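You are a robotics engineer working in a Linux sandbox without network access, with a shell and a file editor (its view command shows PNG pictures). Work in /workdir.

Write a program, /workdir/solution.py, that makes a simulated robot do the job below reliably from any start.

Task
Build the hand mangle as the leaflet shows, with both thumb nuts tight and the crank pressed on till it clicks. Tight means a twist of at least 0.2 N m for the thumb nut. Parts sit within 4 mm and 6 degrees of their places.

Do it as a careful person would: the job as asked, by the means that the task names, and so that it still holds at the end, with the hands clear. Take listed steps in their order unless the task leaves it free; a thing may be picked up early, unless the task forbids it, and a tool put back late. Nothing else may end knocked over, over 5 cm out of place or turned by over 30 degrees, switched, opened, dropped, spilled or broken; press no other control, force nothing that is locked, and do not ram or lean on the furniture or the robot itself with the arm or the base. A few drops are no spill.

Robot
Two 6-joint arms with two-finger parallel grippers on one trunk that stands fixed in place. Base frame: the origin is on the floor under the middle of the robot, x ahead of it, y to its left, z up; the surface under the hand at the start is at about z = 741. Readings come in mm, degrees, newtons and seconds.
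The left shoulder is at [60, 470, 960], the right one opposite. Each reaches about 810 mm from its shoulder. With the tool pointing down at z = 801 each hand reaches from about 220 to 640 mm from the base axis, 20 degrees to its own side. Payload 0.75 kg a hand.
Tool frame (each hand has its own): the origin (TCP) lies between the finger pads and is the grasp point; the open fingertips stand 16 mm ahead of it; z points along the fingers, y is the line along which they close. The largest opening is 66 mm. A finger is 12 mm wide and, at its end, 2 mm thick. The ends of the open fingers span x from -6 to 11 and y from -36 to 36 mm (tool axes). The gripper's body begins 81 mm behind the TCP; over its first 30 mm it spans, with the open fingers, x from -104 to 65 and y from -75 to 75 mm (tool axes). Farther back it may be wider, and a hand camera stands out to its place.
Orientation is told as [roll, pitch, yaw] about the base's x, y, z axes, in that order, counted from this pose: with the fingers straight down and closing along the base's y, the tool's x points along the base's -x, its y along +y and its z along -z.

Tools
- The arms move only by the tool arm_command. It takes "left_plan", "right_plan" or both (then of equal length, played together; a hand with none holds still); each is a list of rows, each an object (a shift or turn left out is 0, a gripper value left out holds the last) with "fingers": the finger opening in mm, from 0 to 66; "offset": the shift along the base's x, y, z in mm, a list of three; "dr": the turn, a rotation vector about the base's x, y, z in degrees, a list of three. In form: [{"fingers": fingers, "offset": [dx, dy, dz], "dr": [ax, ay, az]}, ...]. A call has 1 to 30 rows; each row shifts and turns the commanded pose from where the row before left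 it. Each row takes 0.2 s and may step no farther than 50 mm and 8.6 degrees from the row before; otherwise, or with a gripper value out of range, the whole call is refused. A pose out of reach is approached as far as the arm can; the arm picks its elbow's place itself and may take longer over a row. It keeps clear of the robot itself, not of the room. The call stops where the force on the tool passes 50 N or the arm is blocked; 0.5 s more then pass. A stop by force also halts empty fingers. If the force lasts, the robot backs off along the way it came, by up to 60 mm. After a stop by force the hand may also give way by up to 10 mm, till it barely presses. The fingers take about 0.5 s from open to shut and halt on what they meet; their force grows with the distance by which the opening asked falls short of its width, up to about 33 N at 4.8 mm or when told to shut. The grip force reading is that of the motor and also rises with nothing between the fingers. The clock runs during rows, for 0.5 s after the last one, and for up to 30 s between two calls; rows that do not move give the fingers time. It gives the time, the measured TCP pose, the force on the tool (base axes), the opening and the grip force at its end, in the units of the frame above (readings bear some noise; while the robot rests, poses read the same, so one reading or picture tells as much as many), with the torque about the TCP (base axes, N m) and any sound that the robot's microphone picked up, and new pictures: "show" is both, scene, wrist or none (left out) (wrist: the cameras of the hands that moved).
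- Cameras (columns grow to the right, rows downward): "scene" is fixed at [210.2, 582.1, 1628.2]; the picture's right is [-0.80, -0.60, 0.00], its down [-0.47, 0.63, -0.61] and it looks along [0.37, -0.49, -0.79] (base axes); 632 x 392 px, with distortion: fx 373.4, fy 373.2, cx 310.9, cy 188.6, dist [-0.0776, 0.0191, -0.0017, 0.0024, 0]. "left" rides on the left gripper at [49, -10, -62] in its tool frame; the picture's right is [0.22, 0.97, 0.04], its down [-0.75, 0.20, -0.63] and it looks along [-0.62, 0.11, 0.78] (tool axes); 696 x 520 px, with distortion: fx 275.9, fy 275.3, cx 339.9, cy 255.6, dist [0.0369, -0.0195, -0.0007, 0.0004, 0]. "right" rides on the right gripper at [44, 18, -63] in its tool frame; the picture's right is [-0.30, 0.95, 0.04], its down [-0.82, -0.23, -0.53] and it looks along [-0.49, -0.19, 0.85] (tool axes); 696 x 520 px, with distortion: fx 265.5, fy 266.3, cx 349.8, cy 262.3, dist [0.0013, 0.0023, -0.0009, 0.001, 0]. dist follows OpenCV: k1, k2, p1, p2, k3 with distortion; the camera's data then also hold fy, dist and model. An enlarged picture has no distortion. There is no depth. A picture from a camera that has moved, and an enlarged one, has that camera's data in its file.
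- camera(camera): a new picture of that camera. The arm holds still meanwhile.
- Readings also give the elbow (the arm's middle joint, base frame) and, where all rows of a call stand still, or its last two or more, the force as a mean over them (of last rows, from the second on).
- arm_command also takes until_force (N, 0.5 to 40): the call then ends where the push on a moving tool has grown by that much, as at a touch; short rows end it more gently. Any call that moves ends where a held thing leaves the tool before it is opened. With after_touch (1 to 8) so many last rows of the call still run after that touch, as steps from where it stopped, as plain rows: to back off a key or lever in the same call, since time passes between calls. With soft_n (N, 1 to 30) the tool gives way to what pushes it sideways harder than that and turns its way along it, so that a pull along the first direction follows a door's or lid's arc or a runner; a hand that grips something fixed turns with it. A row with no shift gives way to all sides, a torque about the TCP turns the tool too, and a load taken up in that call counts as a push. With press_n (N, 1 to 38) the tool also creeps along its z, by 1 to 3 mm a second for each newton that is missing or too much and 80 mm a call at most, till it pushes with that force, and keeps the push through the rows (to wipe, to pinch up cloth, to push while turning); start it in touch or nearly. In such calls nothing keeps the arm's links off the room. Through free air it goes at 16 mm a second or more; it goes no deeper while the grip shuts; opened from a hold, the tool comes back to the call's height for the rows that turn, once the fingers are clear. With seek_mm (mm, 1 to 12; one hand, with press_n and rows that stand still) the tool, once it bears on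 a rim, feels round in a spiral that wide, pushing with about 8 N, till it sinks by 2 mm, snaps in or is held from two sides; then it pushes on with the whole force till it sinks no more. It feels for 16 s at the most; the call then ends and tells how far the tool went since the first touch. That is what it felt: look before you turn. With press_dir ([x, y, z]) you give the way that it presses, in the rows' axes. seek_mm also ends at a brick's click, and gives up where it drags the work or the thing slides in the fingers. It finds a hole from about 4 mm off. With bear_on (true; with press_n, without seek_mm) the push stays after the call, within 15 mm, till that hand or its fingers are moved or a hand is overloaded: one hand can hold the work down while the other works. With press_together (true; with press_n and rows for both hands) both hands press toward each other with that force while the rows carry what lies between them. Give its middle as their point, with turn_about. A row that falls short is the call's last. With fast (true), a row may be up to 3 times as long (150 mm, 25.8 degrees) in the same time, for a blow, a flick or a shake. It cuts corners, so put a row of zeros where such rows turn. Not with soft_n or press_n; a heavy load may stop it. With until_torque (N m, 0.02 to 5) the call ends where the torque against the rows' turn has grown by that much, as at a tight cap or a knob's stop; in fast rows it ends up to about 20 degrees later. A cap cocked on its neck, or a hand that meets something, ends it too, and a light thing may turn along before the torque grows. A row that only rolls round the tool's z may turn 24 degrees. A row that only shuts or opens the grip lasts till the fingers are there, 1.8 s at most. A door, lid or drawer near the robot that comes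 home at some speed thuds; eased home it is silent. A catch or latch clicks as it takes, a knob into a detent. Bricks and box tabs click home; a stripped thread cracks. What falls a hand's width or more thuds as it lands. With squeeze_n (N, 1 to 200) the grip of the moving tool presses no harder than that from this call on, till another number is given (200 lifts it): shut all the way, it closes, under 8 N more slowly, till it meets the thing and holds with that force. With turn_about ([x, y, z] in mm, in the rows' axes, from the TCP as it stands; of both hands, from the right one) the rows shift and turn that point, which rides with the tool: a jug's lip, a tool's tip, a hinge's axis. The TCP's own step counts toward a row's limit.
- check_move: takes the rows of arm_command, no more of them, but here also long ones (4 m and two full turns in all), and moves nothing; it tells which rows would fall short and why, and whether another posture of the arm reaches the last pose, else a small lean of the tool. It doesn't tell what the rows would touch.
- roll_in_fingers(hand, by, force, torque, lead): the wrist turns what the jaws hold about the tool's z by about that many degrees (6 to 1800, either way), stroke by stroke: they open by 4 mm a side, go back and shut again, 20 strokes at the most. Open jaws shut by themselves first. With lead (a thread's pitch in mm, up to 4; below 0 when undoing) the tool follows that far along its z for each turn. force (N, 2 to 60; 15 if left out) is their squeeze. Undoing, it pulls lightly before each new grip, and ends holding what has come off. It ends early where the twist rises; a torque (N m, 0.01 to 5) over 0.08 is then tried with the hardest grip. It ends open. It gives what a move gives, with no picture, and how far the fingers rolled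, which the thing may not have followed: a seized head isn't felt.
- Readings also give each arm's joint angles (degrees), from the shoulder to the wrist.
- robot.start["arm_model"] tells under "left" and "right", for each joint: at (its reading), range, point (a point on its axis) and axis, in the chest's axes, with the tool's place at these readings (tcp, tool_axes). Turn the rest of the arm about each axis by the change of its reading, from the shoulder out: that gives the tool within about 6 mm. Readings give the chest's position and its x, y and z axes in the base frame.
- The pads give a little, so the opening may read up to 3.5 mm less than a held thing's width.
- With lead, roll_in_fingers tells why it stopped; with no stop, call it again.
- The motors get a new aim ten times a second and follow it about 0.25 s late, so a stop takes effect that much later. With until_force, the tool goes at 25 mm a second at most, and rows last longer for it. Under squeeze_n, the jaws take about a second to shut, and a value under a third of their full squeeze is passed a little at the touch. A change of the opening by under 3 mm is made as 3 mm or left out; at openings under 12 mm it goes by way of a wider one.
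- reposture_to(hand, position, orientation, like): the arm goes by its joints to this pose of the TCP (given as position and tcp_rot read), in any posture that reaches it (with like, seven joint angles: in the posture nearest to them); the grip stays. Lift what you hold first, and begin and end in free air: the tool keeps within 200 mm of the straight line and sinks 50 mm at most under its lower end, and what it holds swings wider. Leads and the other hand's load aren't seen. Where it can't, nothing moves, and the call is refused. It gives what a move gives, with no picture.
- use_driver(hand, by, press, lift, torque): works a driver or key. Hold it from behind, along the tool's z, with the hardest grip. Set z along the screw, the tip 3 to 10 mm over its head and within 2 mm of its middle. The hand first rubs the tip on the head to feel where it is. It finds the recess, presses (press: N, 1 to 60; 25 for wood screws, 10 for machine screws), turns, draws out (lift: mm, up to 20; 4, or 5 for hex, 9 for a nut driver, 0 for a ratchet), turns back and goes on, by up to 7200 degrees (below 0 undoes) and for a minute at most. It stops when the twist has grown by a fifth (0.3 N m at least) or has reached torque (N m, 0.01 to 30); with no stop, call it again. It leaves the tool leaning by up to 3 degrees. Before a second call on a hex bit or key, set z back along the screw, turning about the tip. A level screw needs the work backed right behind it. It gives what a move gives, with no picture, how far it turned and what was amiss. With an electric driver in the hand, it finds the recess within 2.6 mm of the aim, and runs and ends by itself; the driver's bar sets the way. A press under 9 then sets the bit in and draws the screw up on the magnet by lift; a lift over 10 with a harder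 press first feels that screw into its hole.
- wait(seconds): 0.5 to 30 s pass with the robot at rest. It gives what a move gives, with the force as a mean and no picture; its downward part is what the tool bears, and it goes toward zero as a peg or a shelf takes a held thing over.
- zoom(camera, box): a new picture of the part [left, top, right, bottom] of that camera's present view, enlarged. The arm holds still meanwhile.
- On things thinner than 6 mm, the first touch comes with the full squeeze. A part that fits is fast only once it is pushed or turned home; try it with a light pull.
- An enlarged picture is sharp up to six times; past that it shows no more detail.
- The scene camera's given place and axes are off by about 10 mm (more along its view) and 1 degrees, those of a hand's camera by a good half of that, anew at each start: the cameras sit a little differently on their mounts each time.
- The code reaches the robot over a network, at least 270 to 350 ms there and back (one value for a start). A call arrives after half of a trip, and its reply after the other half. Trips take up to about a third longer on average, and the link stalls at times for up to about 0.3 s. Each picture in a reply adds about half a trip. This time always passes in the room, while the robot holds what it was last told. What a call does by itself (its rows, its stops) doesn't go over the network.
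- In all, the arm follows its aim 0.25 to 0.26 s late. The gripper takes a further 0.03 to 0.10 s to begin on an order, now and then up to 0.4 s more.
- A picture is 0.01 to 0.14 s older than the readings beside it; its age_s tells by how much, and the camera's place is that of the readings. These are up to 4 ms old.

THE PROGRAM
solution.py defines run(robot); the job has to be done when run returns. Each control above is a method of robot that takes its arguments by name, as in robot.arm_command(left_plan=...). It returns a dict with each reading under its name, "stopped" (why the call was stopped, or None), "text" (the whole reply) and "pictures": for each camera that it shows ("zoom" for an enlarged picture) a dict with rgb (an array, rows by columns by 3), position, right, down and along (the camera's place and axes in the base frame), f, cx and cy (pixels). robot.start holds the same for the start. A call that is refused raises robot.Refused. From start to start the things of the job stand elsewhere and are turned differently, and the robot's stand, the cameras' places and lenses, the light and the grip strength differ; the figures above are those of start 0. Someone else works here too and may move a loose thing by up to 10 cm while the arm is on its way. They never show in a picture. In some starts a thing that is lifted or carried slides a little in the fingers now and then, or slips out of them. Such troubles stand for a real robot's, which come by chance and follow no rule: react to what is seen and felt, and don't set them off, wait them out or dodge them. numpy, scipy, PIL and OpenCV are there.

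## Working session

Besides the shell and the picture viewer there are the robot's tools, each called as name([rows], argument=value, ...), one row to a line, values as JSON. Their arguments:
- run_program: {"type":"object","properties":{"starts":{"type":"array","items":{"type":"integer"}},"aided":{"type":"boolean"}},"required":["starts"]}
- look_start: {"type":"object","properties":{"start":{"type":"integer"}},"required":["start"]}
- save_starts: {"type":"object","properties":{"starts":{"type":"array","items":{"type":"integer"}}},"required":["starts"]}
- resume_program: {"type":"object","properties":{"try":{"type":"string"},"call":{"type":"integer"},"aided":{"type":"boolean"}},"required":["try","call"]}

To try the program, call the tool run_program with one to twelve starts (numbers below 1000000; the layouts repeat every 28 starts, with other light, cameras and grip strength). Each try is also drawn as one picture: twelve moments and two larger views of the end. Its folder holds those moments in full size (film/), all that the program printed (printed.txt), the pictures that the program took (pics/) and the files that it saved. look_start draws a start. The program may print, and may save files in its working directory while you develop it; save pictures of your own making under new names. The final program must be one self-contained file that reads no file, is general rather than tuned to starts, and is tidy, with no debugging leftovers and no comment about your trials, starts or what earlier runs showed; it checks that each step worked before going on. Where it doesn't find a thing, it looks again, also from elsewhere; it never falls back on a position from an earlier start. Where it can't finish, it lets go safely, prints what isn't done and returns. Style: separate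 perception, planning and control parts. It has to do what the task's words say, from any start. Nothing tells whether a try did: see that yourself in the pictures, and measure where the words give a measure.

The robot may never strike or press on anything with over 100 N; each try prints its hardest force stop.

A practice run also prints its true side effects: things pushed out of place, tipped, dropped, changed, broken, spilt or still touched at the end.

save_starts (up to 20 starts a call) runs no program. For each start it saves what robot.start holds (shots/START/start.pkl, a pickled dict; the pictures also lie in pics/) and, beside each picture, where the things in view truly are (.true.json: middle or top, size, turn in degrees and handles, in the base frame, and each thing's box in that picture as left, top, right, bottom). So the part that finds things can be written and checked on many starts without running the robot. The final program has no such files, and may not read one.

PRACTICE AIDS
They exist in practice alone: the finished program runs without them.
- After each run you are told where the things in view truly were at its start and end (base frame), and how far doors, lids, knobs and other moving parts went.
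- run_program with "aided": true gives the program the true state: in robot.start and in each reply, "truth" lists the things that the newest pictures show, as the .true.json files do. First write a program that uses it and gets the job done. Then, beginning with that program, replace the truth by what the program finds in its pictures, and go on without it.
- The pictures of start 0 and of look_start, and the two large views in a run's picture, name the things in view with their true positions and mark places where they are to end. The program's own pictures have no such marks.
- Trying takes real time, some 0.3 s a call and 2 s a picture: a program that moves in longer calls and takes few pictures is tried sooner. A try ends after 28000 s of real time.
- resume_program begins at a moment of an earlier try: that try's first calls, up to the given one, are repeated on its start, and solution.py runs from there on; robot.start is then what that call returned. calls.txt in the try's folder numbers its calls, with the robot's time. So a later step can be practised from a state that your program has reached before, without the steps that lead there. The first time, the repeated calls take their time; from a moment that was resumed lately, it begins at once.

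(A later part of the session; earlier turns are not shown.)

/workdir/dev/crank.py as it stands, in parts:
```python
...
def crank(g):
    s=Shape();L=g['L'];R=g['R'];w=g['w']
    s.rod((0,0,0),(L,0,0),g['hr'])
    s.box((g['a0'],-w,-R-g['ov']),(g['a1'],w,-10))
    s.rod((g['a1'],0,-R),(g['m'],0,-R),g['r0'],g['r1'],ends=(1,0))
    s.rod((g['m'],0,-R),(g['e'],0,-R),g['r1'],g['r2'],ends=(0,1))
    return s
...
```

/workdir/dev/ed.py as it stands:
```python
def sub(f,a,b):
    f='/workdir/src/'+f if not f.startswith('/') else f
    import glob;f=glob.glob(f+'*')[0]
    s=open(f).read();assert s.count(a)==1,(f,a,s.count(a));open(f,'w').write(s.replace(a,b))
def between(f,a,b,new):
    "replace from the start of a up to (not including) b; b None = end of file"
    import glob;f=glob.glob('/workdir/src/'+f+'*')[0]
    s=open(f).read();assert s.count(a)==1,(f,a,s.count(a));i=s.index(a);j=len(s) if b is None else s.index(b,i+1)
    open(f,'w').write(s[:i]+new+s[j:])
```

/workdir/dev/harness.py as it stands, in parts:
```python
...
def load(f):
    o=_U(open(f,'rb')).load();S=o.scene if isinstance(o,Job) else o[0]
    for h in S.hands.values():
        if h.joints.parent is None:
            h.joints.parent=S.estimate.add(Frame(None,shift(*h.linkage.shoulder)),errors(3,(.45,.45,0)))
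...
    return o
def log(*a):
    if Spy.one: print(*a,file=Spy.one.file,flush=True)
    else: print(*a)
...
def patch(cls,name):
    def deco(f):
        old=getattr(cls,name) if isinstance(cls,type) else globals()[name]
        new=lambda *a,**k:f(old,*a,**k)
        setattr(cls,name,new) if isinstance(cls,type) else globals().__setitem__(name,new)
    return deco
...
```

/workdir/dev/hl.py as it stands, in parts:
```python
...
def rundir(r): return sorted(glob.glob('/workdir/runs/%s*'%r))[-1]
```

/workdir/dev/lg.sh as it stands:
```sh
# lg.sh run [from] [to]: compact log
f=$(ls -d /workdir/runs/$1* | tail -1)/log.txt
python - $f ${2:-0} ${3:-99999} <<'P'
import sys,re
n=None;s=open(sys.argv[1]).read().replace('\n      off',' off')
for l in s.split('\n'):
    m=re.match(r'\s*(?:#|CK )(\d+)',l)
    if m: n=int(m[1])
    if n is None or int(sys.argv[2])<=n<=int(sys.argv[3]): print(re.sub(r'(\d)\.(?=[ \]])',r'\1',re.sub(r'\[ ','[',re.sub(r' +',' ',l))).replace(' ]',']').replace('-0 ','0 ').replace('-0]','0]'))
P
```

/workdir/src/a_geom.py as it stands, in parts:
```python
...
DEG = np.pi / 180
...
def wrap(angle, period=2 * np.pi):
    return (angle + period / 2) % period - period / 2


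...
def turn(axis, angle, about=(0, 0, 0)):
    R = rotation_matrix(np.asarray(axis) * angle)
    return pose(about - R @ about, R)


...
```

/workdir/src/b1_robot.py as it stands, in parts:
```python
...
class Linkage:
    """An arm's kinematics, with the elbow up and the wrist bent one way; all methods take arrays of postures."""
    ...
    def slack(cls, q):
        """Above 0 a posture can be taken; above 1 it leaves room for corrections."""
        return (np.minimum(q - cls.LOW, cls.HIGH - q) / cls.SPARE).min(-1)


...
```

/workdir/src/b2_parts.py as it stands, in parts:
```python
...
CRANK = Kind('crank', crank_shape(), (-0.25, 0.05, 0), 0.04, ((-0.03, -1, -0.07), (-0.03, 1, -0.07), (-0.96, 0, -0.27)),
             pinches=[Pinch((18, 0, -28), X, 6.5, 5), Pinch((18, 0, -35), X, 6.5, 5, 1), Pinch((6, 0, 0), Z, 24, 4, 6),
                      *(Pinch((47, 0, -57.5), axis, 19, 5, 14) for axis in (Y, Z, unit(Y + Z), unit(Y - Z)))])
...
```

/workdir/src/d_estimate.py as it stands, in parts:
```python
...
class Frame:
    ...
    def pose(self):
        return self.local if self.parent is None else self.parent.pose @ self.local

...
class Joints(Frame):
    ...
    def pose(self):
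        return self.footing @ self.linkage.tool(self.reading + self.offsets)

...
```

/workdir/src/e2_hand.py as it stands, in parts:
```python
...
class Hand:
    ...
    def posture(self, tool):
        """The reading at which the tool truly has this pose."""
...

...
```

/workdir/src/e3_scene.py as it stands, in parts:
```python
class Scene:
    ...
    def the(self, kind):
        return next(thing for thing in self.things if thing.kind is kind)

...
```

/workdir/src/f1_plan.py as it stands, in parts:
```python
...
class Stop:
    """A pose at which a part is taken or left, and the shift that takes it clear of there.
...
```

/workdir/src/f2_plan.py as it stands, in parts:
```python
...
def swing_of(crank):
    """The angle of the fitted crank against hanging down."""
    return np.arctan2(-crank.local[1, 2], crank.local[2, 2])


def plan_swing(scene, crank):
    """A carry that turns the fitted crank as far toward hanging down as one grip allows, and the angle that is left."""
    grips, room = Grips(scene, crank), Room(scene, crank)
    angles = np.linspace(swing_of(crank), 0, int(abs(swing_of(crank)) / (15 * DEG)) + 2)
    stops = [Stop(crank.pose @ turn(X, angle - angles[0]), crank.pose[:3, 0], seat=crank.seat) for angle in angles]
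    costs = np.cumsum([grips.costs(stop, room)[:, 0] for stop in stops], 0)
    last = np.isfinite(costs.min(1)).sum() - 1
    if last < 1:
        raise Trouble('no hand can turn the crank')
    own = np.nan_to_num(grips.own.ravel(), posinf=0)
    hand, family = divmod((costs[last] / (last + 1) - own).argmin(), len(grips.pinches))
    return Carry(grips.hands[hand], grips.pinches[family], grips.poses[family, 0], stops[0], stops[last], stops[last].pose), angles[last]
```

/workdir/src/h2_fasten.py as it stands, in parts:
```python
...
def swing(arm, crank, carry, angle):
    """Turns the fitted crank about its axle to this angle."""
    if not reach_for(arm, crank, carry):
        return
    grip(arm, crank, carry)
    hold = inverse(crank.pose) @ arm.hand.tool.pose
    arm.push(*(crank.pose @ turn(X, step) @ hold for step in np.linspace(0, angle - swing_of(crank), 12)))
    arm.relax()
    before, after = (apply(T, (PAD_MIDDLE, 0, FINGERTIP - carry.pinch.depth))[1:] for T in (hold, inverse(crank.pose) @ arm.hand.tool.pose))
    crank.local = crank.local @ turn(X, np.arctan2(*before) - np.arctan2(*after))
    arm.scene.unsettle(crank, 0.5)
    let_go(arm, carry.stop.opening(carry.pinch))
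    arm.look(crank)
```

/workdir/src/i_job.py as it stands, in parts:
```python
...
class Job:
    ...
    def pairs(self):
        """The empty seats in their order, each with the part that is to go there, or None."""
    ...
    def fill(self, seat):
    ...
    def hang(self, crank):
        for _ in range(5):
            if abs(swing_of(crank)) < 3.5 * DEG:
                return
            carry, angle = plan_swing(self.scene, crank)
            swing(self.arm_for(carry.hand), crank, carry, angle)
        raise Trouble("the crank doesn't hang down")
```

```bash
cd /workdir/src; cat e2_hand.py e3_scene.py; cat ../dev/harness.py ../dev/mk.py ../dev/hl.py
```

```text
# =============================================================================
# Perception: the scene as the robot knows it
# =============================================================================

def tool_reading(reply, name):
    return pose(reply[name + '_position'], Rotation.from_euler('xyz', reply[name + '_tcp_rot'], degrees=True).as_matrix() @ DOWNWARD)


def camera_reading(data):
    return pose(data['position'], Rotation.from_matrix(np.transpose([data['right'], data['down'], data['along']])).as_matrix())


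class Hand:
    """Where a hand and its camera truly are, given the readings of its arm."""

    OFFSETS = np.array([1.0, 0.5, 0.5, 2.7, 2.0, 2.3]) * DEG
    WOBBLE = errors(0.8, 0.15)

    def __init__(self, name, start, estimate):
        self.name, self.estimate = name, estimate
        self.linkage = Linkage(np.add(start['arm_model'][name]['point'][1], start['chest position']))
        reading = tool_reading(start, name)
        self.mount = inverse(reading) @ camera_reading(start['pictures'][name])
        stand = estimate.add(Frame(None, shift(*self.linkage.shoulder)), errors(3, (0.45, 0.45, 0)))
        self.joints = estimate.add(Joints(stand, self.linkage, self.linkage.joints(reading)), self.OFFSETS)
        self.tool = estimate.add(Frame(self.joints, np.eye(4)), self.WOBBLE)
        self.camera = estimate.add(Frame(self.tool, self.mount), errors((4, 4, 7), 0.45))
        self.gripper = Gripper(self.mount)
        self.opening = start[name + '_gripper_width']
        self.held = self.grip = self.pinch = None
        self.paint = np.zeros(3)

    def follow(self, reading):
        """Takes in a new reading of the posture."""
        keep = np.exp(-norm(reading - self.joints.reading) / (40 * DEG))
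        self.estimate.fade(self.tool, keep, self.WOBBLE)
        self.tool.local = blend(np.eye(4), self.tool.local, keep)
        self.joints.reading = reading

    def posture(self, tool):
        """The reading at which the tool truly has this pose."""
        return self.linkage.joints(inverse(self.joints.footing) @ tool @ inverse(self.tool.local)) - self.joints.offsets

    def tool_at(self, reading):
        return self.joints.footing @ self.linkage.tool(reading + self.joints.offsets) @ self.tool.local

    @property
    def skew(self):
        """The angle between the pads and the faces that they hold."""
        return angle_between((self.held.local @ self.grip)[:3, 1], Y)

    def bulk(self):
        """Balls that cover the hand and what it holds, in the tool's frame."""
        skin = apply(self.held.local, self.held.kind.shape.skin) if self.held else np.zeros((0, 3))
        return np.r_[self.gripper.balls(self.opening), np.pad(skin, ((0, 0), (0, 1)))]

    def screens(self):
        """The fingers in the camera's frame."""
        return [finger.placed(inverse(self.camera.local)) for finger in self.gripper.fingers(self.opening, 1.0)]

    def align_camera(self, pictures):
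        """Finds how the camera sits from the fingers, which alone stay sharp in the mean of several pictures."""
        mean = dict(pictures[0], rgb=np.mean([data['rgb'] for data in pictures], 0, np.float32).astype(np.uint8))
        tool = self.tool.pose
        fit = fit_pose([Picture(mean, self.camera.pose)], self.gripper.outline(self.opening), tool, tool[:3, 3],
                       self.estimate.freedom(self.tool, self.camera, tool[:3, 3]))
        if fit.match < 0.6:
            raise Trouble(f"the {self.name} camera doesn't show its fingers")
        self.estimate.absorb(self.tool, self.camera, fit, errors(0.15, 0.25))
        self.gripper = Gripper(self.camera.local)


class Shot(Picture):
    """A picture from a hand's camera."""

    def __init__(self, hand, data):
        self.hand = hand
        self.reading = hand.linkage.joints(camera_reading(data) @ inverse(hand.mount))
        super().__init__(data, None, hand.screens())
        self.fits = {}
        self.renew()

    def renew(self):
        self.camera = self.hand.tool_at(self.reading) @ self.hand.camera.local

    def sight(self, shape, T):
        """How well it would show a placed shape."""
        points = apply(T, corners(shape.vertices.min(0), shape.vertices.max(0)))
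        return self.shows(points).mean() * self.focal[0] / norm(self.eye - points.mean(0))


class Thing(Frame):
    def __init__(self, kind, parent, T):
        super().__init__(parent, inverse(parent.pose) @ T)
        self.kind = kind
        self.seat = self.holder = None
        self.fast = False

    @property
    def loose(self):
        return self.kind not in FLAT and self.seat is None

    @property
    def middle(self):
        return apply(self.pose, self.kind.shape.middle)

    @property
    def tilt(self):
        """Its angle against the way in which it usually lies."""
        return min(angle_between((self.pose @ S)[:3, :3] @ self.kind.downs[0], -Z) for S in self.kind.symmetries)

    @property
    def solids(self):
        return self.kind.shape.placed(self.pose)

    @property
    def skin(self):
        return apply(self.pose, self.kind.shape.skin)

    def correct(self, error):
        axle = self.kind.axle
        super().correct(np.r_[error[:3], error[3:] - error[3:] @ axle * axle])

    def leeway(self):
        """Columns of twists by which it may move all at once: in the fingers, in its seat or on the table."""
        middle, sway = self.middle, min(8.0, 500 / self.kind.shape.radius)
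        if self.holder:
            tool = self.holder.tool.pose
            basis = freedom(middle, (4, 2, 4), (sway / 2, 9, sway / 2), apply(tool, (PAD_MIDDLE, 0, 10)), tool)
        elif self.seat:
            basis = freedom(middle, 2.5, np.array([0.4, 0.4, 0.8]) * sway)
        else:
            basis = freedom(middle, (8, 8, 1.5 * self.loose), np.array([0.3 * self.loose, 0.3 * self.loose, 1]) * sway)
        axle = self.pose[:3, :3] @ self.kind.axle
        basis[3:] -= np.outer(axle, axle @ basis[3:])
        return basis
class Scene:
    """The hands, the table and the things on it."""

    SEEN = 0.5
    FLOOR = errors(0.3, 0.1)
    LOW, HIGH = np.array([190, -720]), np.array([840, 640])

    def __init__(self, start):
        self.estimate = Estimate()
        self.hands = {name: Hand(name, start, self.estimate) for name in ('left', 'right')}
        self.top = self.estimate.add(Frame(None, shift(z=741)), errors((0, 0, 10), (0.1, 0.1, 0)))
        self.things = []

    @property
    def level(self):
        return self.top.pose[2, 3]

    def the(self, kind):
        return next(thing for thing in self.things if thing.kind is kind)

    def lying(self):
        return [thing for thing in self.things if thing.loose and not thing.holder]

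    def add(self, kind, T, doubt):
        self.things.append(self.estimate.add(Thing(kind, self.top, T), doubt))
        return self.things[-1]

    def solids(self, *without):
        return [solid for thing in self.things if thing not in without for solid in thing.solids]

    def bodies(self, *without):
        """The solids that stand out from the table and the boards."""
        return [solid for thing in self.things if thing not in without for solid in thing.solids[thing.kind in FLOORS:]]

    def unsettle(self, thing, share):
        """Allows for a thing having moved by a share of its leeway."""
        self.estimate.loosen({thing: share}, thing.middle, thing.leeway())

    def sway(self):
        """Allows for the base having been nudged, and for the posts having swayed with the parts on them."""
        base = self.the(BASE)
        self.unsettle(base, 0.05)
        stack = {thing: apply(thing.local, thing.kind.shape.vertices) for thing in self.things if thing.seat}
        for side in (-1, 1):
            shares = {thing: (0.5 + side * points[:, 0].mean() / (2 * POST_X)) * points[:, 2].max() / POST_TOP for thing, points in stack.items()}
            self.estimate.loosen(shares, base.middle, freedom(base.middle, (1.5, 1.5, 0)))
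        for thing in stack:
            self.unsettle(thing, 0.1)

    def ground(self, thing):
        """Takes in that a loose thing rests on the table or on a board, where it lies nearly so."""
        kind, middle = thing.kind, thing.middle
        shadow = apply(thing.pose, kind.shape.vertices) * (1, 1, 0) + (self.level + 1) * Z
        on_board = np.any([self.the(board).solids[0].distance(shadow) < 0 for board in BOARDS], 0).mean()
        rise = self.level + BOARD * on_board + apply(kind.rest(kind.downs[0]), kind.shape.middle)[2] - middle[2]
        if on_board in (0, 1) and thing.tilt < 10 * DEG and abs(rise) < 9 and kind not in (WASHER, CRANK):
            self.estimate.absorb(thing, self.top, Fit(shift(z=rise) @ thing.pose, middle, np.diag(errors(2 * Z))), errors())

    def grasp(self, hand, thing, grip, pinch):
        """From now on the thing moves with the hand, whose fingers have centred it."""
        self.estimate.hand_over(thing, hand.tool)
        hand.held, hand.grip, hand.pinch, thing.holder, thing.seat = thing, grip, pinch, hand, None
        thing.local = shift(y=-apply(thing.local @ grip, (PAD_MIDDLE, 0, FINGERTIP - pinch.depth))[1]) @ thing.local
        self.unsettle(thing, 0.3 + hand.skew / (12 * DEG))

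    def release(self, hand, T, seat=None):
        """From now on the held thing rests near this pose, on the table or in a seat."""
        thing = hand.held
        self.estimate.hand_over(thing, self.the(BASE) if seat else self.top)
        hand.held, thing.holder, thing.seat = None, None, seat
        thing.local = inverse(thing.parent.pose) @ T
        self.unsettle(thing, 0.4)

    def refit(self, shot, thing, least=20, jumpy=False):
        """Corrects the estimate by what a picture shows of a thing: True if seen, False if missed, None if out of view.

        A jumpy thing is also looked for within its leeway.
        """
        shape, pivot, camera = thing.kind.shape, thing.middle, shot.hand.camera
        shot.hand.follow(shot.reading)
        shot.renew()
        screens = self._in_the_way(self.bodies(thing), [shot], pivot, shape.radius)
        basis = 1.3 * self.estimate.freedom(thing, camera, pivot)
        fit = fit_pose([shot], shape, thing.pose, pivot, basis, screens)
        if fit.count < least:
            return None
        if jumpy and fit.match < 0.8:
            wide = np.c_[basis, thing.leeway()]
            other = fit_pose([shot], shape, thing.pose, pivot, np.linalg.cholesky(wide @ wide.T), screens, 4)
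            if other.count > 0.7 * fit.count and other.match > max(fit.match, self.SEEN) + 0.08:
                self.unsettle(thing, 1)
                fit = other
        if fit.match > self.SEEN:
            shot.fits[thing] = fit.placed(inverse(shot.camera))
            self.estimate.absorb(thing, camera, fit, self.FLOOR)
            shot.renew()
        return bool(fit.match > self.SEEN)

    def observe(self, shot, *wanted):
        """Takes in a picture from the work; returns those of the wanted things that it should show but doesn't."""
        hand, base = shot.hand, self.the(BASE)
        if hand.held:
            self.unsettle(hand.held, 0.1)
        near = [thing for thing in self.things if thing.kind not in FLAT and norm(thing.skin - hand.tool.pose[:3, 3], axis=1).min() < 110]
        missed = []
        for thing in dict.fromkeys([base, *wanted, *near]):
            if self.refit(shot, thing, 60 if thing is base else 20, thing in wanted) is False:
                missed.append(thing)
            elif thing in wanted and thing in self.lying():
                self.ground(thing)
        return [thing for thing in missed if thing in wanted]

    def recheck(self, shots):
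        """Looks for the base and the loose things anew, and forgets those that have gone."""
        def stays(thing):
            self.unsettle(thing, 0.2)
            views = sorted(shots, key=lambda shot: -shot.sight(thing.kind.shape, thing.pose))[:4]
            verdicts = [self.refit(shot, thing) for shot in views]
            return verdicts.count(True) >= verdicts.count(False)

        base = self.the(BASE)
        if not stays(base):
            field = EdgeField(shots, self.LOW, self.HIGH, self.level, 4)
            base.local = inverse(self.top.pose) @ field.scan(BASE.shape, np.eye(4), 2 * np.pi)[0][1]
            self.unsettle(base, 1)
            if not stays(base):
                raise Lost("the base isn't to be seen")
        gone = [thing for thing in self.lying() if not stays(thing)]
        self.things = [thing for thing in self.things if thing not in gone]

    def settle(self, shots):
        """Works the estimate out anew from the fits in pictures of a scene that stood still."""
        for _ in range(2):
            self.estimate.restart()
            for shot in shots:
                shot.hand.follow(shot.reading)
                for thing, fit in shot.fits.items():
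                    shot.renew()
                    self.estimate.absorb(thing, shot.hand.camera, fit.placed(shot.camera), self.FLOOR)
            for thing in self.lying():
                self.ground(thing)
        for shot in shots:
            shot.renew()

    def calibrate(self, shots):
        """Finds the base, and from its many views how far the arms' readings are off."""
        shape = BASE.shape
        ahead = upright(*(self.LOW + self.HIGH) / 2, self.level, np.pi / 2)
        for first in sorted(shots, key=lambda shot: -shot.sight(shape, ahead)):
            T = EdgeField([first], self.LOW, self.HIGH, self.level, 5).scan(shape, np.eye(4), 2 * np.pi)[0][1]
            fit = fit_pose([first], shape, T, T[:3, 3], freedom(T[:3, 3], 12, 3))
            if fit.match > 0.62:
                break
        else:
            raise Trouble("the base isn't to be seen")
        base = self.add(BASE, upright(*fit.pose[:2, 3], self.level, yaw_of(fit.pose)), errors((40, 40, 0), (0, 0, 8)))
        for shot in sorted(shots, key=lambda shot: (shot is not first, -shot.sight(shape, base.pose))):
            self.refit(shot, base, 60)
        self.settle(shots)
        for hand in self.hands.values():
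            own = [shot for shot in shots if shot.hand is hand and shot.fits]
            if len(own) < 4:
                raise Trouble(f'the {hand.name} camera shows the base too seldom')
            hand.paint = self._tint(own, apply(base.pose, shape.core))

    @staticmethod
    def _tint(shots, points, screens=()):
        tints = []
        for shot in shots:
            seen = shot.shows(points, screens)
            if seen.mean() > 0.4:
                tints.append(np.log(np.median(shot.sample(shot.rgb, shot.pixels(points[seen])), 0) + 8) - shot.hand.paint)
        return np.median(tints, 0) if tints else np.full(3, np.nan)

    def _off_colour(self, shots, kind, T, screens):
        """What to take off a fit's match for a colour that isn't the kind's."""
        red, green, blue = self._tint(shots, apply(T, kind.shape.core), screens)
        if kind.colour is None or np.isnan(green):
            return 0.0
        return 0.02 * max(0.0, norm((np.r_[green, red - green, blue - green] - kind.colour) / (0.3, 0.12, 0.16)) ** 2 - 4)

    @staticmethod
    def _in_the_way(solids, shots, centre, radius):
        """The solids that may hide something of a ball from these pictures."""
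        centres = np.reshape([solid.ball[0] for solid in solids], (-1, 3))
        radii = np.array([solid.ball[1] for solid in solids])
        near = np.zeros(len(solids), bool)
        for shot in shots:
            line = centre - shot.eye
            share = np.clip((centres - shot.eye) @ line / (line @ line), 0, 1)
            near |= norm(shot.eye + share[:, None] * line - centres, axis=1) < radii + radius
        return list(itertools.compress(solids, near))

    def _try_out(self, shots, kind, T, others, least):
        """The fit of a kind of thing near a pose, turned round as it fits best, and its merit."""
        shape, pivot = kind.shape, apply(T, kind.shape.middle)
        shots = sorted(shots, key=lambda shot: -shot.sight(shape, T))[:5]
        screens = self._in_the_way(others, shots, pivot, shape.radius)
        off_colour = self._off_colour(shots, kind, T, screens)
        if off_colour > 0.85 - least or any(solid.distance(apply(T, shape.core)).min() < -2 for solid in screens):
            return None, 0.0
        basis = freedom(pivot, (4, 4, 0), (0, 0, 2)) if kind in FLAT else freedom(pivot, (2, 2, 1.2), min(6, 200 / shape.radius))
        fits = [fit_pose(shots, shape, T, pivot, basis, screens, 1)]
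        if fits[0].match - off_colour < least - 0.12:
            return None, 0.0
        fits += [fit_pose(shots, shape, fits[0].pose @ likeness, pivot, basis / 2, screens, 0) for likeness in kind.likenesses]
        merits = np.array([fit.match - off_colour - 0.2 * ((fit.pose @ inverse(T))[2, 2] < 0) for fit in fits])
        for number, fit in enumerate(fits if kind.mark else ()):
            mark = refine_pose(shots, kind.mark, fit.pose, fit.pose, pivot, basis / 9, screens + shape.placed(fit.pose), (3,))
            merits[number] += (mark.match - 0.3) * mark.count / (mark.count + 10)
        best = fits[merits.argmax()]
        return (best, merits.max()) if best.match - off_colour > least else (None, 0.0)

    def search(self, field, kind, hard, instead=None, near=None):
        """The best fit of a kind of thing where no known thing is, or None; instead names a thing that has gone.

        A hard search tries more places and all the ways in which it can lie, and is content with less.
        """
        boards = [thing for thing in self.things if thing.kind in BOARDS]
        shape, others = kind.shape, self.bodies(instead, *(boards if kind in (POST, WASHER) else ()))
        if kind in BOARDS:
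            others = [board.solids[0] for board in boards]
        heights = (0,) if kind in FLAT else (0, BOARD, PEG) if kind is WASHER else (0, BOARD)
        least = 0.15 if kind in FIXTURES else 0.47 if hard or shape.radius > 60 else 0.62
        best, most = None, 0.0
        for number, down in enumerate(kind.downs[:None if hard else 1]):
            tries = 16 if hard and not number else 4
            for score, T in field.scan(shape, kind.rest(down), kind.span(down), heights, tries, others, near):
                score -= 0.1 * bool(number)
                if score + 0.8 + 0.4 * bool(kind.mark) > most:
                    fit, merit = self._try_out(field.pictures, kind, T, others, least)
                    if fit and score + merit > most:
                        best, most = fit, score + merit
        return best

    def take_stock(self, shots, kinds):
        """Adds what the pictures show of these kinds beyond the known things; returns those that are still missing."""
        missing = list((Counter(kinds) - Counter(thing.kind for thing in self.things)).elements())
        for hard in (False, False, True):
            if not missing:
                break
            fine = EdgeField(shots, self.LOW, self.HIGH, self.level, known=self.bodies())
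            coarse = fine.regridded((100, -800), (1000, 800), 4)
            for kind in list(missing):
                fit = self.search(coarse if kind.shape.radius > 120 else fine, kind, hard)
                if fit:
                    missing.remove(kind)
                    fixed = kind in FIXTURES
                    doubt = errors((8, 8, 0), (0, 0, 2)) if fixed else errors(2, min(4, 100 / kind.shape.radius))
                    thing = self.add(kind, fit.pose, doubt)
                    for shot in sorted(shots, key=lambda shot: -shot.sight(kind.shape, fit.pose))[:0 if fixed else 5]:
                        self.refit(shot, thing)
        return missing

    def find_table(self, shots):
        field = EdgeField(shots, (100, -850), (1000, 850), self.level, 5, self.solids())
        near = np.mean([self.the(kind).middle for kind in BOARDS], 0) + 130 * X
        T = field.scan(TABLE.shape, shift(y=-350), 2 * np.pi, near=(near, 110))[0][1]
        self.add(TABLE, T, errors())
# executed after src in the same namespace
import pickle,time,os,sys,traceback,resource
np.set_printoptions(precision=1,suppress=True,linewidth=200)
KINDS={k.name:k for k in STOCK+[BASE,TABLE]}
CLASSES={n:c for n,c in list(globals().items()) if isinstance(c,type) and n in 'Job Arm Servo Scene Hand Thing Frame Joints Estimate Linkage Gripper Solid Shape Seat Pinch Shot Picture Fit Carry Stop Track'.split()}
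class _P(pickle.Pickler):
    def persistent_id(s,o):
        if isinstance(o,Kind): return ('k',o.name)
        if isinstance(o,type) and CLASSES.get(o.__name__) is o: return ('c',o.__name__)
        if isinstance(o,Spy): return ('r',0)
        if isinstance(o,np.ndarray) and o.dtype==np.uint8 and o.ndim==3: return ('j',cv2.imencode('.jpg',o,[cv2.IMWRITE_JPEG_QUALITY,96,cv2.IMWRITE_JPEG_SAMPLING_FACTOR,cv2.IMWRITE_JPEG_SAMPLING_FACTOR_444])[1].tobytes())
class _U(pickle.Unpickler):
    def persistent_load(s,p):
        return KINDS[p[1]] if p[0]=='k' else CLASSES[p[1]] if p[0]=='c' else Spy.one if p[0]=='r' else cv2.imdecode(np.frombuffer(p[1],np.uint8),1)
def save(o,f):
    with open(f,'wb') as h: _P(h).dump(o)
def load(f):
    o=_U(open(f,'rb')).load();S=o.scene if isinstance(o,Job) else o[0]
    for h in S.hands.values():
        if h.joints.parent is None:
            h.joints.parent=S.estimate.add(Frame(None,shift(*h.linkage.shoulder)),errors(3,(.45,.45,0)))
            for t in S.lying(): S.estimate.loosen({t:1},t.middle,freedom(t.middle,(0,0,5)));S.ground(t)
    return o
def log(*a):
    if Spy.one: print(*a,file=Spy.one.file,flush=True)
    else: print(*a)
D6=np.r_[1,1,1,[1/DEG]*3]
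def tw4(t): return '%.1f,%.1f,%.1f'%tuple(t[:3])+(' r%.1f'%(norm(t[3:])/DEG) if norm(t[3:])>.7*DEG else '')
class Spy:
    one=None
    def __init__(s,robot,n=0):
        s.robot,s.n,s.start,s.Refused,s.truth,s.t=robot,n,robot.start,robot.Refused,[],0;s.file=open('log.txt','w');Spy.one=s
    def __getattr__(s,name):
        def call(**k):
            s.n+=1;r=getattr(s.robot,name)(**k);s.t=r.get('time_s',s.t)
            with open('calls.pkl','ab') as f: pickle.dump((s.n,name,k,{a:b if a!='pictures' else {c:{x:y for x,y in d.items() if x!='rgb'} for c,d in b.items()} for a,b in r.items()}),f)
            if r.get('pictures'): s.truth=r.get('truth') or []
            if 'time_s' in r:
                for h in ('left','right'):
                    if h+'_plan' in k or k.get('hand')==h:
                        rows=k.get(h+'_plan',[]);o={a:b for a,b in k.items() if '_plan' not in a}
                        snd={a:b for a,b in r.items() if not a.startswith(('left','right','chest')) and a not in('text','time_s','truth','pictures','stops so far') and b and not a.startswith('stopped ')}
                        log('  #%d %s%d'%(s.n,h[0].upper(),len(rows)),'z%.0f'%r[h+'_position'][2],'F%.0f'%r[h+'_ft_force'][2],'w%.1f'%r[h+'_gripper_width'] if any('fingers' in x for x in rows) else '',o or '',snd or '',r['text'][:300] if name!='arm_command' else '')
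            return r
        return call
def short(t): return t.kind.name.split()[0 if 'bear' in t.kind.name or 'roll' in t.kind.name else -1]
def truth_err(S,t):
    L=[x for x in (Spy.one.truth if Spy.one else []) if x['name'].endswith(t.kind.name) and 'centre' in x]
    if not L: return ''
    x=min(L,key=lambda x:norm(t.middle-x['centre']));e=t.middle-x['centre']
    return 'e(%.0f,%.0f,%.0f)'%tuple(e) if norm(e)<40 else 'e?'
def patch(cls,name):
    def deco(f):
        old=getattr(cls,name) if isinstance(cls,type) else globals()[name]
        new=lambda *a,**k:f(old,*a,**k)
        setattr(cls,name,new) if isinstance(cls,type) else globals().__setitem__(name,new)
    return deco
_fits=[];_notes=[]
@patch(None,'fit_pose')
def _(old,*a,**k):
    f=old(*a,**k);_fits.append(f);del _fits[:-3];return f
@patch(Scene,'refit')
def _(old,S,shot,t,*a,**k):
    del _fits[:];before=inverse(shot.hand.tool_at(shot.reading))@t.pose;v=old(S,shot,t,*a,**k)
    if v is not None:
        tw=twist_between(before,inverse(shot.hand.tool_at(shot.reading))@t.pose,apply(before,t.kind.shape.middle))
        _notes.append((t,'%s%s %s/%d'%(short(t),'*' if t.holder else '','>'.join(dict.fromkeys('%d'%(100*f.match) for f in _fits)),_fits[0].count)+(' d%.1f,%.1f'%(norm(tw[:3]),norm(tw[3:])/DEG) if norm(tw*D6)>.8 else '')));del _notes[:-30]
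    return v
@patch(Scene,'observe')
def _(old,S,shot,*wanted):
    n=Spy.one.n if Spy.one else 0
    if n: save((S,shot,wanted),'look_%04d.pkl'%n)
    del _notes[:];t=time.process_time();r=old(S,shot,*wanted)
    log('  #%d'%n,' | '.join(s+(' '+truth_err(S,th) if th in wanted[:1] else '') for th,s in _notes));return r
@patch(Arm,'push')
def _(old,arm,*tools,**k):
    old(arm,*tools,**k);log('      off',tw4(twist_between(tools[-1],arm.hand.tool.pose,tools[-1][:3,3])))
@patch(Arm,'run_up')
def _(old,arm,T,o):
    old(arm,T,o);log('      offR',tw4(twist_between(T,arm.hand.tool.pose,T[:3,3])))
@patch(Servo,'learn')
def _(old,sv,q):
    with open('calls.pkl','ab') as f: pickle.dump((Spy.one.n,'learn',dict(mass=sv.state[-1]),{}),f)
    old(sv,q)
@patch(Servo,'carry')
def _(old,sv,m):
    with open('calls.pkl','ab') as f: pickle.dump((Spy.one.n,'carry',dict(mass=m),{}),f)
    old(sv,m)
@patch(Track,'miss')
def _(old,tr):
    m=old(tr);log('      miss %.1f h %.1f'%(m,tr.height()-tr.length),tw4(twist_between(tr.part(tr.height()),tr.thing.pose,tr.thing.pose[:3,3])));return m
for _n in ('pick','put'):
    @patch(None,_n)
    def _(old,arm,t,c,_n=_n):
        log(_n.upper(),short(t),arm.hand.name,'pinch',c.pinch.point,'skew',np.array(c.source.skew)/DEG,'lean %d/%d'%(lean_of((t.pose@c.grip)[:3,2])/DEG,lean_of((c.goal@c.grip)[:3,2])/DEG),'from',t.pose[:3,3],'to',c.goal[:3,3],'seat' if c.stop.seat else 'table','t%d'%Spy.one.t)
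        r=old(arm,t,c)
        if t.seat: log('   seated',twist_between(t.kind.alike(t.seat.place,t.local),t.local,t.local[:3,3])*D6)
        return r
def checkpoint(job,label):
    save(job,'ck_%04d.pkl'%Spy.one.n);log('CK',Spy.one.n,label)
@patch(Job,'carry')
def _(old,job,t,*a,**k):
    checkpoint(job,short(t));return old(job,t,*a,**k)
@patch(Job,'recover')
def _(old,job,tr):
    log('TROUBLE',repr(tr));return old(job,tr)
def harness(robot,script,ck=None):
    spy=Spy(robot,int(ck[-8:-4]) if ck else 0);job=load(ck) if ck else Job(spy)
    for a,b in zip(sum(job.steps,[]),sum(leaflet_steps(),[])): a.__dict__.update(b.__dict__)
    Arm.clicked=Thing.fast=False
    try: script(job)
    except Exception: e=sys.exc_info()[1];print(repr(e),[(f.name,f.lineno) for f in traceback.extract_tb(e.__traceback__) if f.name[0] not in '<_'],traceback.extract_tb(e.__traceback__)[-1].line)
    checkpoint(job,'end');print('calls',spy.n,'time',spy.t,'cpu %d'%time.process_time(),'MB',resource.getrusage(0).ru_maxrss//1024)
@patch(Track,'arrived')
def _(old,tr):
    r=old(tr);A=inverse(tr.anchor.pose);T=A@tr.thing.pose
    log('      arrived',r,'h %.1f'%tr.height(),twist_between(A@tr.part(0),T,apply(T,tr.thing.kind.shape.middle))*D6);return r
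"mk.py script.py [checkpoint]: builds a practice solution.py"
import sys,glob
src='\n\n'.join(open(f).read() for f in sorted(glob.glob('/workdir/src/*.py')))
ck=glob.glob('/workdir/runs/%s*/ck_%04d.pkl'%(sys.argv[2],int(sys.argv[3])))[0] if len(sys.argv)>2 else None
s=src+'\n'+open('/workdir/dev/harness.py').read()+'\n'+open(sys.argv[1]).read()+'\ndef run(robot): harness(robot,script,%r)\n'%ck
compile(s,'s','exec');open('/workdir/solution.py','w').write(s)
from lib import *
import lib
exec(compile(open('/workdir/dev/harness.py').read(),'harness','exec'),lib.__dict__)
from lib import *
def rundir(r): return sorted(glob.glob('/workdir/runs/%s*'%r))[-1]
```

```bash
cd /workdir/dev; cat > sw.py <<'E'
from hl import *
job=load(rundir('039')+'/ck_0903.pkl');S=job.scene;cr=S.the(CRANK)
print(swing_of(cr)/DEG)
c,a=plan_swing(S,cr);print(c.hand.name,c.pinch,a/DEG)
hold=c.grip
for st in np.linspace(0,a-swing_of(cr),25):
    T=cr.pose@turn(X,st)@hold;q=c.hand.posture(T)
    print(round(st/DEG),q/DEG,'%.1f'%Linkage.slack(q),T[:3,2],T[:3,3])
E
python sw.py; bash lg.sh 039 900 930 | tail -20
```

```text
-179.48154881860003
right Pinch(point=(47, 0, -57.5), axis=array([ 0. ,  0.7, -0.7]), width=19, depth=5, cost=14) -74.78397867441669
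0 [ 11.4  52.1  64.5  53.2  98.3 104.9] 3.2 [-0.5  0.8 -0.4] [ 492.1 -219.8  875.6]
4 [ 11.6  49.2  69.1  52.5  94.8 100. ] 3.7 [-0.5  0.8 -0.5] [ 487.5 -220.2  875.7]
9 [11.7 46.4 73.5 52.  91.1 95.3] 4.3 [-0.4  0.8 -0.5] [ 482.9 -220.6  875.3]
13 [11.8 43.7 77.8 51.9 87.5 90.6] 4.8 [-0.4  0.8 -0.5] [ 478.4 -221.   874.7]
17 [12.  41.2 82.  52.1 83.8 85.8] 5.3 [-0.3  0.8 -0.5] [ 473.9 -221.4  873.7]
22 [12.2 38.9 86.  52.6 80.1 81. ] 5.8 [-0.3  0.8 -0.6] [ 469.5 -221.8  872.3]
26 [12.3 36.7 89.9 53.5 76.4 76.1] 6.3 [-0.3  0.8 -0.6] [ 465.2 -222.1  870.6]
31 [12.5 34.6 93.7 54.7 72.7 71. ] 6.0 [-0.2  0.8 -0.6] [ 461.1 -222.5  868.6]
35 [12.7 32.8 97.3 56.3 69.2 65.6] 5.7 [-0.2  0.8 -0.6] [ 457.1 -222.9  866.3]
39 [ 12.9  31.1 100.9  58.4  65.7  59.9] 5.4 [-0.1  0.8 -0.6] [ 453.3 -223.2  863.7]
44 [ 13.2  29.7 104.3  60.9  62.4  53.8] 5.1 [-0.1  0.8 -0.6] [ 449.7 -223.5  860.8]
48 [ 13.4  28.5 107.5  64.1  59.3  47.3] 4.8 [-0.   0.8 -0.6] [ 446.4 -223.8  857.7]
52 [ 13.6  27.5 110.6  67.7  56.4  40.3] 4.5 [ 0.   0.8 -0.6] [ 443.3 -224.1  854.3]
57 [ 13.9  26.8 113.6  72.1  54.   32.7] 4.2 [ 0.1  0.8 -0.6] [ 440.4 -224.4  850.6]
61 [ 14.1  26.3 116.4  77.   52.   24.5] 4.0 [ 0.1  0.8 -0.6] [ 437.9 -224.6  846.8]
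65 [ 14.4  26.2 118.9  82.5  50.5  15.9] 3.7 [ 0.1  0.8 -0.6] [ 435.6 -224.8  842.8]
70 [ 14.6  26.3 121.3  88.4  49.7   6.7] 3.5 [ 0.2  0.8 -0.6] [ 433.7 -225.   838.6]
74 [ 14.9  26.8 123.5  94.5  49.6  -2.6] 3.3 [ 0.2  0.8 -0.5] [ 432.1 -225.2  834.3]
79 [ 15.2  27.6 125.4 100.7  50.2 -12. ] 3.1 [ 0.3  0.8 -0.5] [ 430.8 -225.3  829.8]
83 [ 15.4  28.7 127.  106.6  51.6 -21.2] 3.0 [ 0.3  0.8 -0.5] [ 429.8 -225.4  825.3]
87 [ 15.6  30.1 128.3 112.1  53.6 -30. ] 2.9 [ 0.3  0.8 -0.5] [ 429.2 -225.4  820.7]
92 [ 15.9  31.8 129.4 116.9  56.2 -38.2] 2.8 [ 0.4  0.8 -0.4] [ 429.  -225.5  816.1]
96 [ 16.1  33.8 130.1 121.1  59.3 -45.8] 2.7 [ 0.4  0.8 -0.4] [ 429.1 -225.5  811.5]
100 [ 16.2  36.  130.5 124.7  62.8 -52.8] 2.7 [ 0.4  0.8 -0.3] [ 429.5 -225.5  806.9]
105 [ 16.4  38.5 130.5 127.6  66.5 -59.2] 2.7 [ 0.5  0.8 -0.3] [ 430.3 -225.4  802.4]
 #900 R1 z853 F1 
 #901 R1 z853 F2 w13.5 
 #902 R6 z873 F-5 off -0.1,-1.8,2.0
 #903 base 72/222 d1.0,0.1 | crank 79/256 d1.4,3.1 | post 49/45 | long 70/152 | short 75/254 | bar 78/300 d1.4,0.3 | red 72/111 | beech 68/26 | black 78/154 | spring 59/82
 seated [-3.5 -2.4 2.2 -179.5 -1.7 0.2]
CK 903 on
 #904 R1 z874 F-5 w33.3 
 #905 R30 z895 F-1 
 #906 R9 z902 F1 
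 #907 base 50/206 d1.8,0.2 | crank 78>79/230 d1.3,1.7 
 #908 R4 z883 F-4 off -0.4,2.3,0.6
 #909 base 54/211 d1.2,0.2 | crank 81/282 | short 86/23 d0.9,0.2 | bar 68/86 | red 79/188 | black 73/180 | washer 64/34 | nut 59/30 d3.6,0.4 | spring 44/59
 #910 R5 z868 F-4 off 0.3,-0.1,-1.9
 #911 R1 z869 F0 w17.4 
CK 911 end
```

```bash
cd /workdir/dev; python - <<'E'
from hl import *
job=load(rundir('039')+'/ck_0911.pkl');S=job.scene;cr=S.the(CRANK)
print(swing_of(cr)/DEG)
E
cat ../src/a_geom.py | sed -n 1,110p
```

```text
179.15807382303024
import itertools
from collections import Counter
from dataclasses import dataclass, field
from functools import cached_property, lru_cache

import cv2
import numpy as np
from scipy.linalg import block_diag
from scipy.spatial import ConvexHull
from scipy.spatial.transform import Rotation


class Trouble(Exception):
    """A step didn't work as planned."""


class Lost(Trouble):
    """Something isn't where it was seen."""


# =============================================================================
# Geometry (mm and radians; a pose is a 4 x 4 matrix)
# =============================================================================

DEG = np.pi / 180
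X, Y, Z = np.eye(3)
norm = np.linalg.norm


def unit(v):
    v = np.asarray(v, float)
    return v / np.maximum(norm(v, axis=-1, keepdims=True), 1e-12)


def wrap(angle, period=2 * np.pi):
    return (angle + period / 2) % period - period / 2


def pose(position=(0, 0, 0), rotation=None):
    T = np.eye(4)
    T[:3, 3] = position
    if rotation is not None:
        T[:3, :3] = rotation
    return T


def shift(x=0.0, y=0.0, z=0.0):
    return pose((x, y, z))


def rotation_matrix(vector):
    return cv2.Rodrigues(np.asarray(vector, float))[0]


def rotation_vector(matrix):
    return Rotation.from_matrix(matrix[:3, :3]).as_rotvec()


def turn(axis, angle, about=(0, 0, 0)):
    R = rotation_matrix(np.asarray(axis) * angle)
    return pose(about - R @ about, R)


def inverse(T):
    return pose(-T[:3, :3].T @ T[:3, 3], T[:3, :3].T)


def apply(T, points):
    return np.asarray(points, float) @ T[:3, :3].T + T[:3, 3]


def upright(x, y, z, yaw=0.0):
    return shift(x, y, z) @ turn(Z, yaw)


def yaw_of(T):
    return np.arctan2(T[1, 0] - T[0, 1], T[0, 0] + T[1, 1])


def angle_between(a, b):
    return np.arccos(np.clip(unit(a) @ unit(b), -1, 1))


def moved(T, twist, pivot):
    """T after a shift twist[:3] and a turn twist[3:] about the pivot."""
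    R = rotation_matrix(twist[3:])
    return pose(pivot - R @ pivot + twist[:3], R) @ T


def twist_between(A, B, pivot):
    """The twist about the pivot that moves pose A to pose B."""
    D = B @ inverse(A)
    return np.r_[apply(D, pivot) - pivot, rotation_vector(D)]


def blend(A, B, share):
    return moved(A, share * twist_between(A, B, A[:3, 3]), A[:3, 3])


def across(axis):
    """Two unit vectors at right angles to the axis and to each other."""
    u = unit(np.cross(axis, X if abs(axis[0]) < 0.7 else Y))
    return u, np.cross(axis, u)


def corners(low, high):
    return np.array(list(itertools.product(*zip(low, high))), float)


class Solid:
```

```bash
cd /workdir/dev; python - <<'E'
from ed import *
sub('h2','''    """Turns the fitted crank about its axle to this angle."""
    if not reach_for''','''    """Turns the fitted crank about its axle by this angle."""
    start = swing_of(crank)
    if not reach_for''')
sub('h2','np.linspace(0, angle - swing_of(crank), 12)','np.linspace(0, angle + wrap(start - swing_of(crank)), 12)')
sub('f2','and the angle that is left."""','and the angle by which it does."""')
sub('f2','''    angles = np.linspace(swing_of(crank), 0, int(abs(swing_of(crank)) / (15 * DEG)) + 2)
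    stops = [Stop(crank.pose @ turn(X, angle - angles[0]), crank''','''    angles = np.linspace(0, -swing_of(crank), int(abs(swing_of(crank)) / (15 * DEG)) + 2)
    stops = [Stop(crank.pose @ turn(X, angle), crank''')
E
cat > x3.py <<'E'
@patch(None,'swing')
def _(old,arm,cr,c,a):
    log('SWING',arm.hand.name,c.pinch.point,swing_of(cr)/DEG,a/DEG);old(arm,cr,c,a);log('  swung',swing_of(cr)/DEG)
def script(job):
    S=job.scene
    job.hang(S.the(CRANK));log('HANG',swing_of(S.the(CRANK))/DEG)
    job.fill(job.pairs()[0][0])
E
python mk.py x3.py 039 903
```

```text
(no output)
```

resume_program(try="039_start2", call=903, aided=true)

```text
start 2: the program ran to its end; ended at 1821 s after 65 calls; force stops 0; side effects: none; picture: runs/040_start2/film.png
truly, at the start (base frame, mm): mangle base middle [539.0, -49.0, 789.0], turned -99.0 degrees; drip pan middle [596.0, 171.0, 757.0], turned 175.0 degrees; feed shelf middle [367.0, 31.0, 748.0], turned 154.0 degrees; top bar middle [512.0, 233.0, 754.0], turned 176.0 degrees; long axle roller middle [529.0, 393.0, 769.0], turned 85.0 degrees; short axle roller middle [521.0, 318.0, 769.0], turned 85.0 degrees; square post middle [552.0, -264.0, 844.0], turned 88.0 degrees; beech bearing middle [681.0, -395.0, 757.0], turned -162.0 degrees; red bearing middle [463.0, -319.0, 769.0], turned 58.0 degrees; black bearing middle [469.0, -234.0, 758.0], turned 104.0 degrees; pressure spring middle [360.0, -325.0, 761.0], turned 144.0 degrees; thick washer middle [366.0, -383.0, 757.0], turned -93.0 degrees; square post middle [548.0, -315.0, 844.0], turned 79.0 degrees; beech bearing middle [418.0, -577.0, 757.0], turned 28.0 degrees; red bearing middle [328.0, -127.0, 763.0], turned 148.0 degrees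; black bearing middle [398.0, -110.0, 752.0], turned -167.0 degrees
truly, at the end (base frame, mm): mangle base middle [463.0, -23.0, 789.0], turned -86.0 degrees; drip pan middle [468.0, -23.0, 763.0], turned 94.0 degrees; feed shelf middle [413.0, -27.0, 832.0], turned -87.0 degrees; top bar middle [497.0, -21.0, 921.0], turned 93.0 degrees; long axle roller middle [469.0, -35.0, 818.0], turned 4.0 degrees; short axle roller middle [470.0, -23.0, 863.0], turned 4.0 degrees; beech bearing middle [475.0, 96.0, 802.0], turned -87.0 degrees; red bearing middle [491.0, -139.0, 841.0], turned -86.0 degrees; black bearing middle [490.0, -139.0, 875.0], turned -86.0 degrees; pressure spring middle [503.0, -138.0, 900.0], turned -9.0 degrees; thick washer middle [490.0, 97.0, 930.0], turned 35.0 degrees; square post middle [504.0, -138.0, 851.0], turned 4.0 degrees; beech bearing middle [490.0, -138.0, 802.0], turned -86.0 degrees; red bearing middle [476.0, 96.0, 841.0], turned -86.0 degrees; black bearing middle [476.0, 95.0, 875.0], turned -86.0 degrees; pressure spring middle [490.0, 96.0, 900.0], turned 15.0 degrees
calls 968 time 1820.3 cpu 9 MB 153
```

```bash
cd /workdir/dev; bash lg.sh 040 900 970 | cut -c1-170 | grep -vE "^ #[0-9]+ [LR][0-9]+ z[0-9]+ F-?[0-9]+ *$"
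```

```text
SWING right (47, 0, -57.5) -179.48154881860003 104.69757014418335
 #904 R1 z874 F-5 w33.3 
 #907 base 53/211 d1.8,0.2 | crank 78>80/227 d1.2,1.6 
 #908 R4 z883 F-4 off -1.0,1.9,0.5
 #909 base 56/213 d1.1,0.2 | crank 81/282 | short 87/24 d0.8,0.2 | bar 67/86 | red 80/189 | black 72/184 | washer 67/32 | nut 63/29 d2.6,0.4 | spring 45/60
 #910 R4 z869 F-4 off 0.1,0.2,-1.0
 #911 R1 z869 F0 w17.4 
 #913 R15 z808 F6 off 0.8,-1.2,0.8 r0.8
 #915 R1 z806 F2 w33.3 
 #916 R6 z824 F-7 off 0.2,0.1,-1.1
 #917 base 66/312 d1.5,0.1 | crank 61>83/243 d5.6,10.7 
 swung -64.57628155325078
SWING right (47, 0, -57.5) -64.57628155325078 38.74576893195047
 #919 base 70/133 | crank 80/290 d2.8,1.2 
 #920 R4 z823 F3 off -0.6,-0.3,-1.1
 #921 base 78/122 | crank 78/351 
 #922 R5 z799 F2 off 0.2,-0.2,0.6
 #923 R1 z799 F3 w17.4 
 #924 R23 z772 F0 off -0.5,-0.4,0.4
 #926 R1 z772 F-6 w33.3 
 #927 R6 z824 F-5 off -0.4,0.0,-0.8
 #928 base 71/208 | crank 75>74/304 d1.7,2.5 | beech 81/52
 swung -24.1801368211665
SWING right (47, 0, -57.5) -24.1801368211665 24.1801368211665
 #930 base 61/174 d0.9,0.0 | crank 72/249 d1.2,0.4 | long 63/24 | red 76/52 | beech 72/40
 #931 R3 z797 F2 off 0.1,-0.6,0.7
 #932 base 56/153 | crank 75/308 | red 91/23 | beech 92/25
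 #933 R5 z772 F3 off 0.1,0.2,0.2
 #934 R1 z771 F3 w17.4 
 #935 R12 z766 F-6 off -0.8,0.0,0.3
 #937 R1 z767 F1 w33.3 
 #938 R6 z821 F-5 off -0.7,0.5,-0.8
 #939 base 75/210 | crank 80/268 | red 81/23 | beech 80/61
 swung -1.1486915842821475
HANG -1.1486915842821475
CK 939 shelf
PICK shelf left pinch (0, 0, 8) skew [0 0] lean 7/14 from [499.3 501.5 741.5] to [416.8 -21.4 827.3] seat t1781
 #941 L1 z1091 F-1 w61.5 
 #943 shelf 85/295 d5.1,0.4 e(1,6,0)
 #944 L4 z786 F2 off 1.2,-0.3,-6.2 r4.3
 #945 shelf 85/336 d1.1,0.2 e(1,6,0)
 #946 L5 z759 F9 off 2.1,-1.0,-3.8 r3.0
 #947 L1 z758 F6 w47.4 
 #948 L4 z786 F-6 off 2.4,-1.9,-5.5 r2.7
 #949 shelf* 90/292 d0.7,0.5 e(2,6,-2)
PUT shelf left pinch (0, 0, 8) skew [0 0] lean 9/15 from [501.4 502 767.9] to [416.8 -21.3 827.3] seat t1793
 #951 shelf* 83/296 e(2,5,-1) | black 72/68 d1.7,0.8
 #953 base 78>79/161 d0.8,0.2 | shelf* 79>80/291 d0.4,0.7 e(4,5,-2) | short 98/80
 #955 shelf* 85/291 e(3,5,-2) | short 79/88 | red 80/50 d0.7,0.6 | black 81/116 d0.8,0.7
 #956 L6 z862 F1 offR 0.8,-0.1,0.3
 #957 shelf* 87/290 e(3,6,-3) | short 96/122 | red 72/88 | black 74/75
 miss 1.5 h 3.7 1.2,0.4,-0.0
 #958 L2 z856 F12 off 0.7,-0.9,5.7
 #959 shelf* 86/291 e(3,6,-3) | long 74/22 d1.0,0.4 | short 96/115 | red 75/93 | black 61/50
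 arrived False h 7.5 [1.3 0.9 7.5 0.3 0.3 0.1]
 #960 L6 z863 F3 offR 1.6,-0.2,0.6
 #961 shelf* 87/292 e(3,6,-2) | short 96/121 | red 74/83 | black 73/72
 miss 1.4 h 3.9 1.1,-0.3,-0.0
 #962 L2 z854 F2 off 0.6,-0.3,2.9
 #963 L1 z849 F6 off 0.9,-0.3,3.7
 #964 shelf* 85/294 e(3,5,-2) | long 86/26 | short 95/106 | red 74/115 | black 70/32
 arrived True h -0.6 [0.8 1.1 -0.6 0.3 0.2 0]
 arrived True h -0.6 [0.8 1.1 -0.6 0.3 0.2 0]
 #966 L1 z849 F0 w53.1 
 #967 L6 z908 F-2 off 0.1,0.2,-0.0
 #968 shelf 91/421 d1.2,2.4 e(4,5,-3) | long 89/112 d1.3,0.4 | short 87/211 d1.3,0.1 | black 81/92
 seated [0.7 0.1 -1.5 1.9 1.3 0.3]
CK 968 end
```

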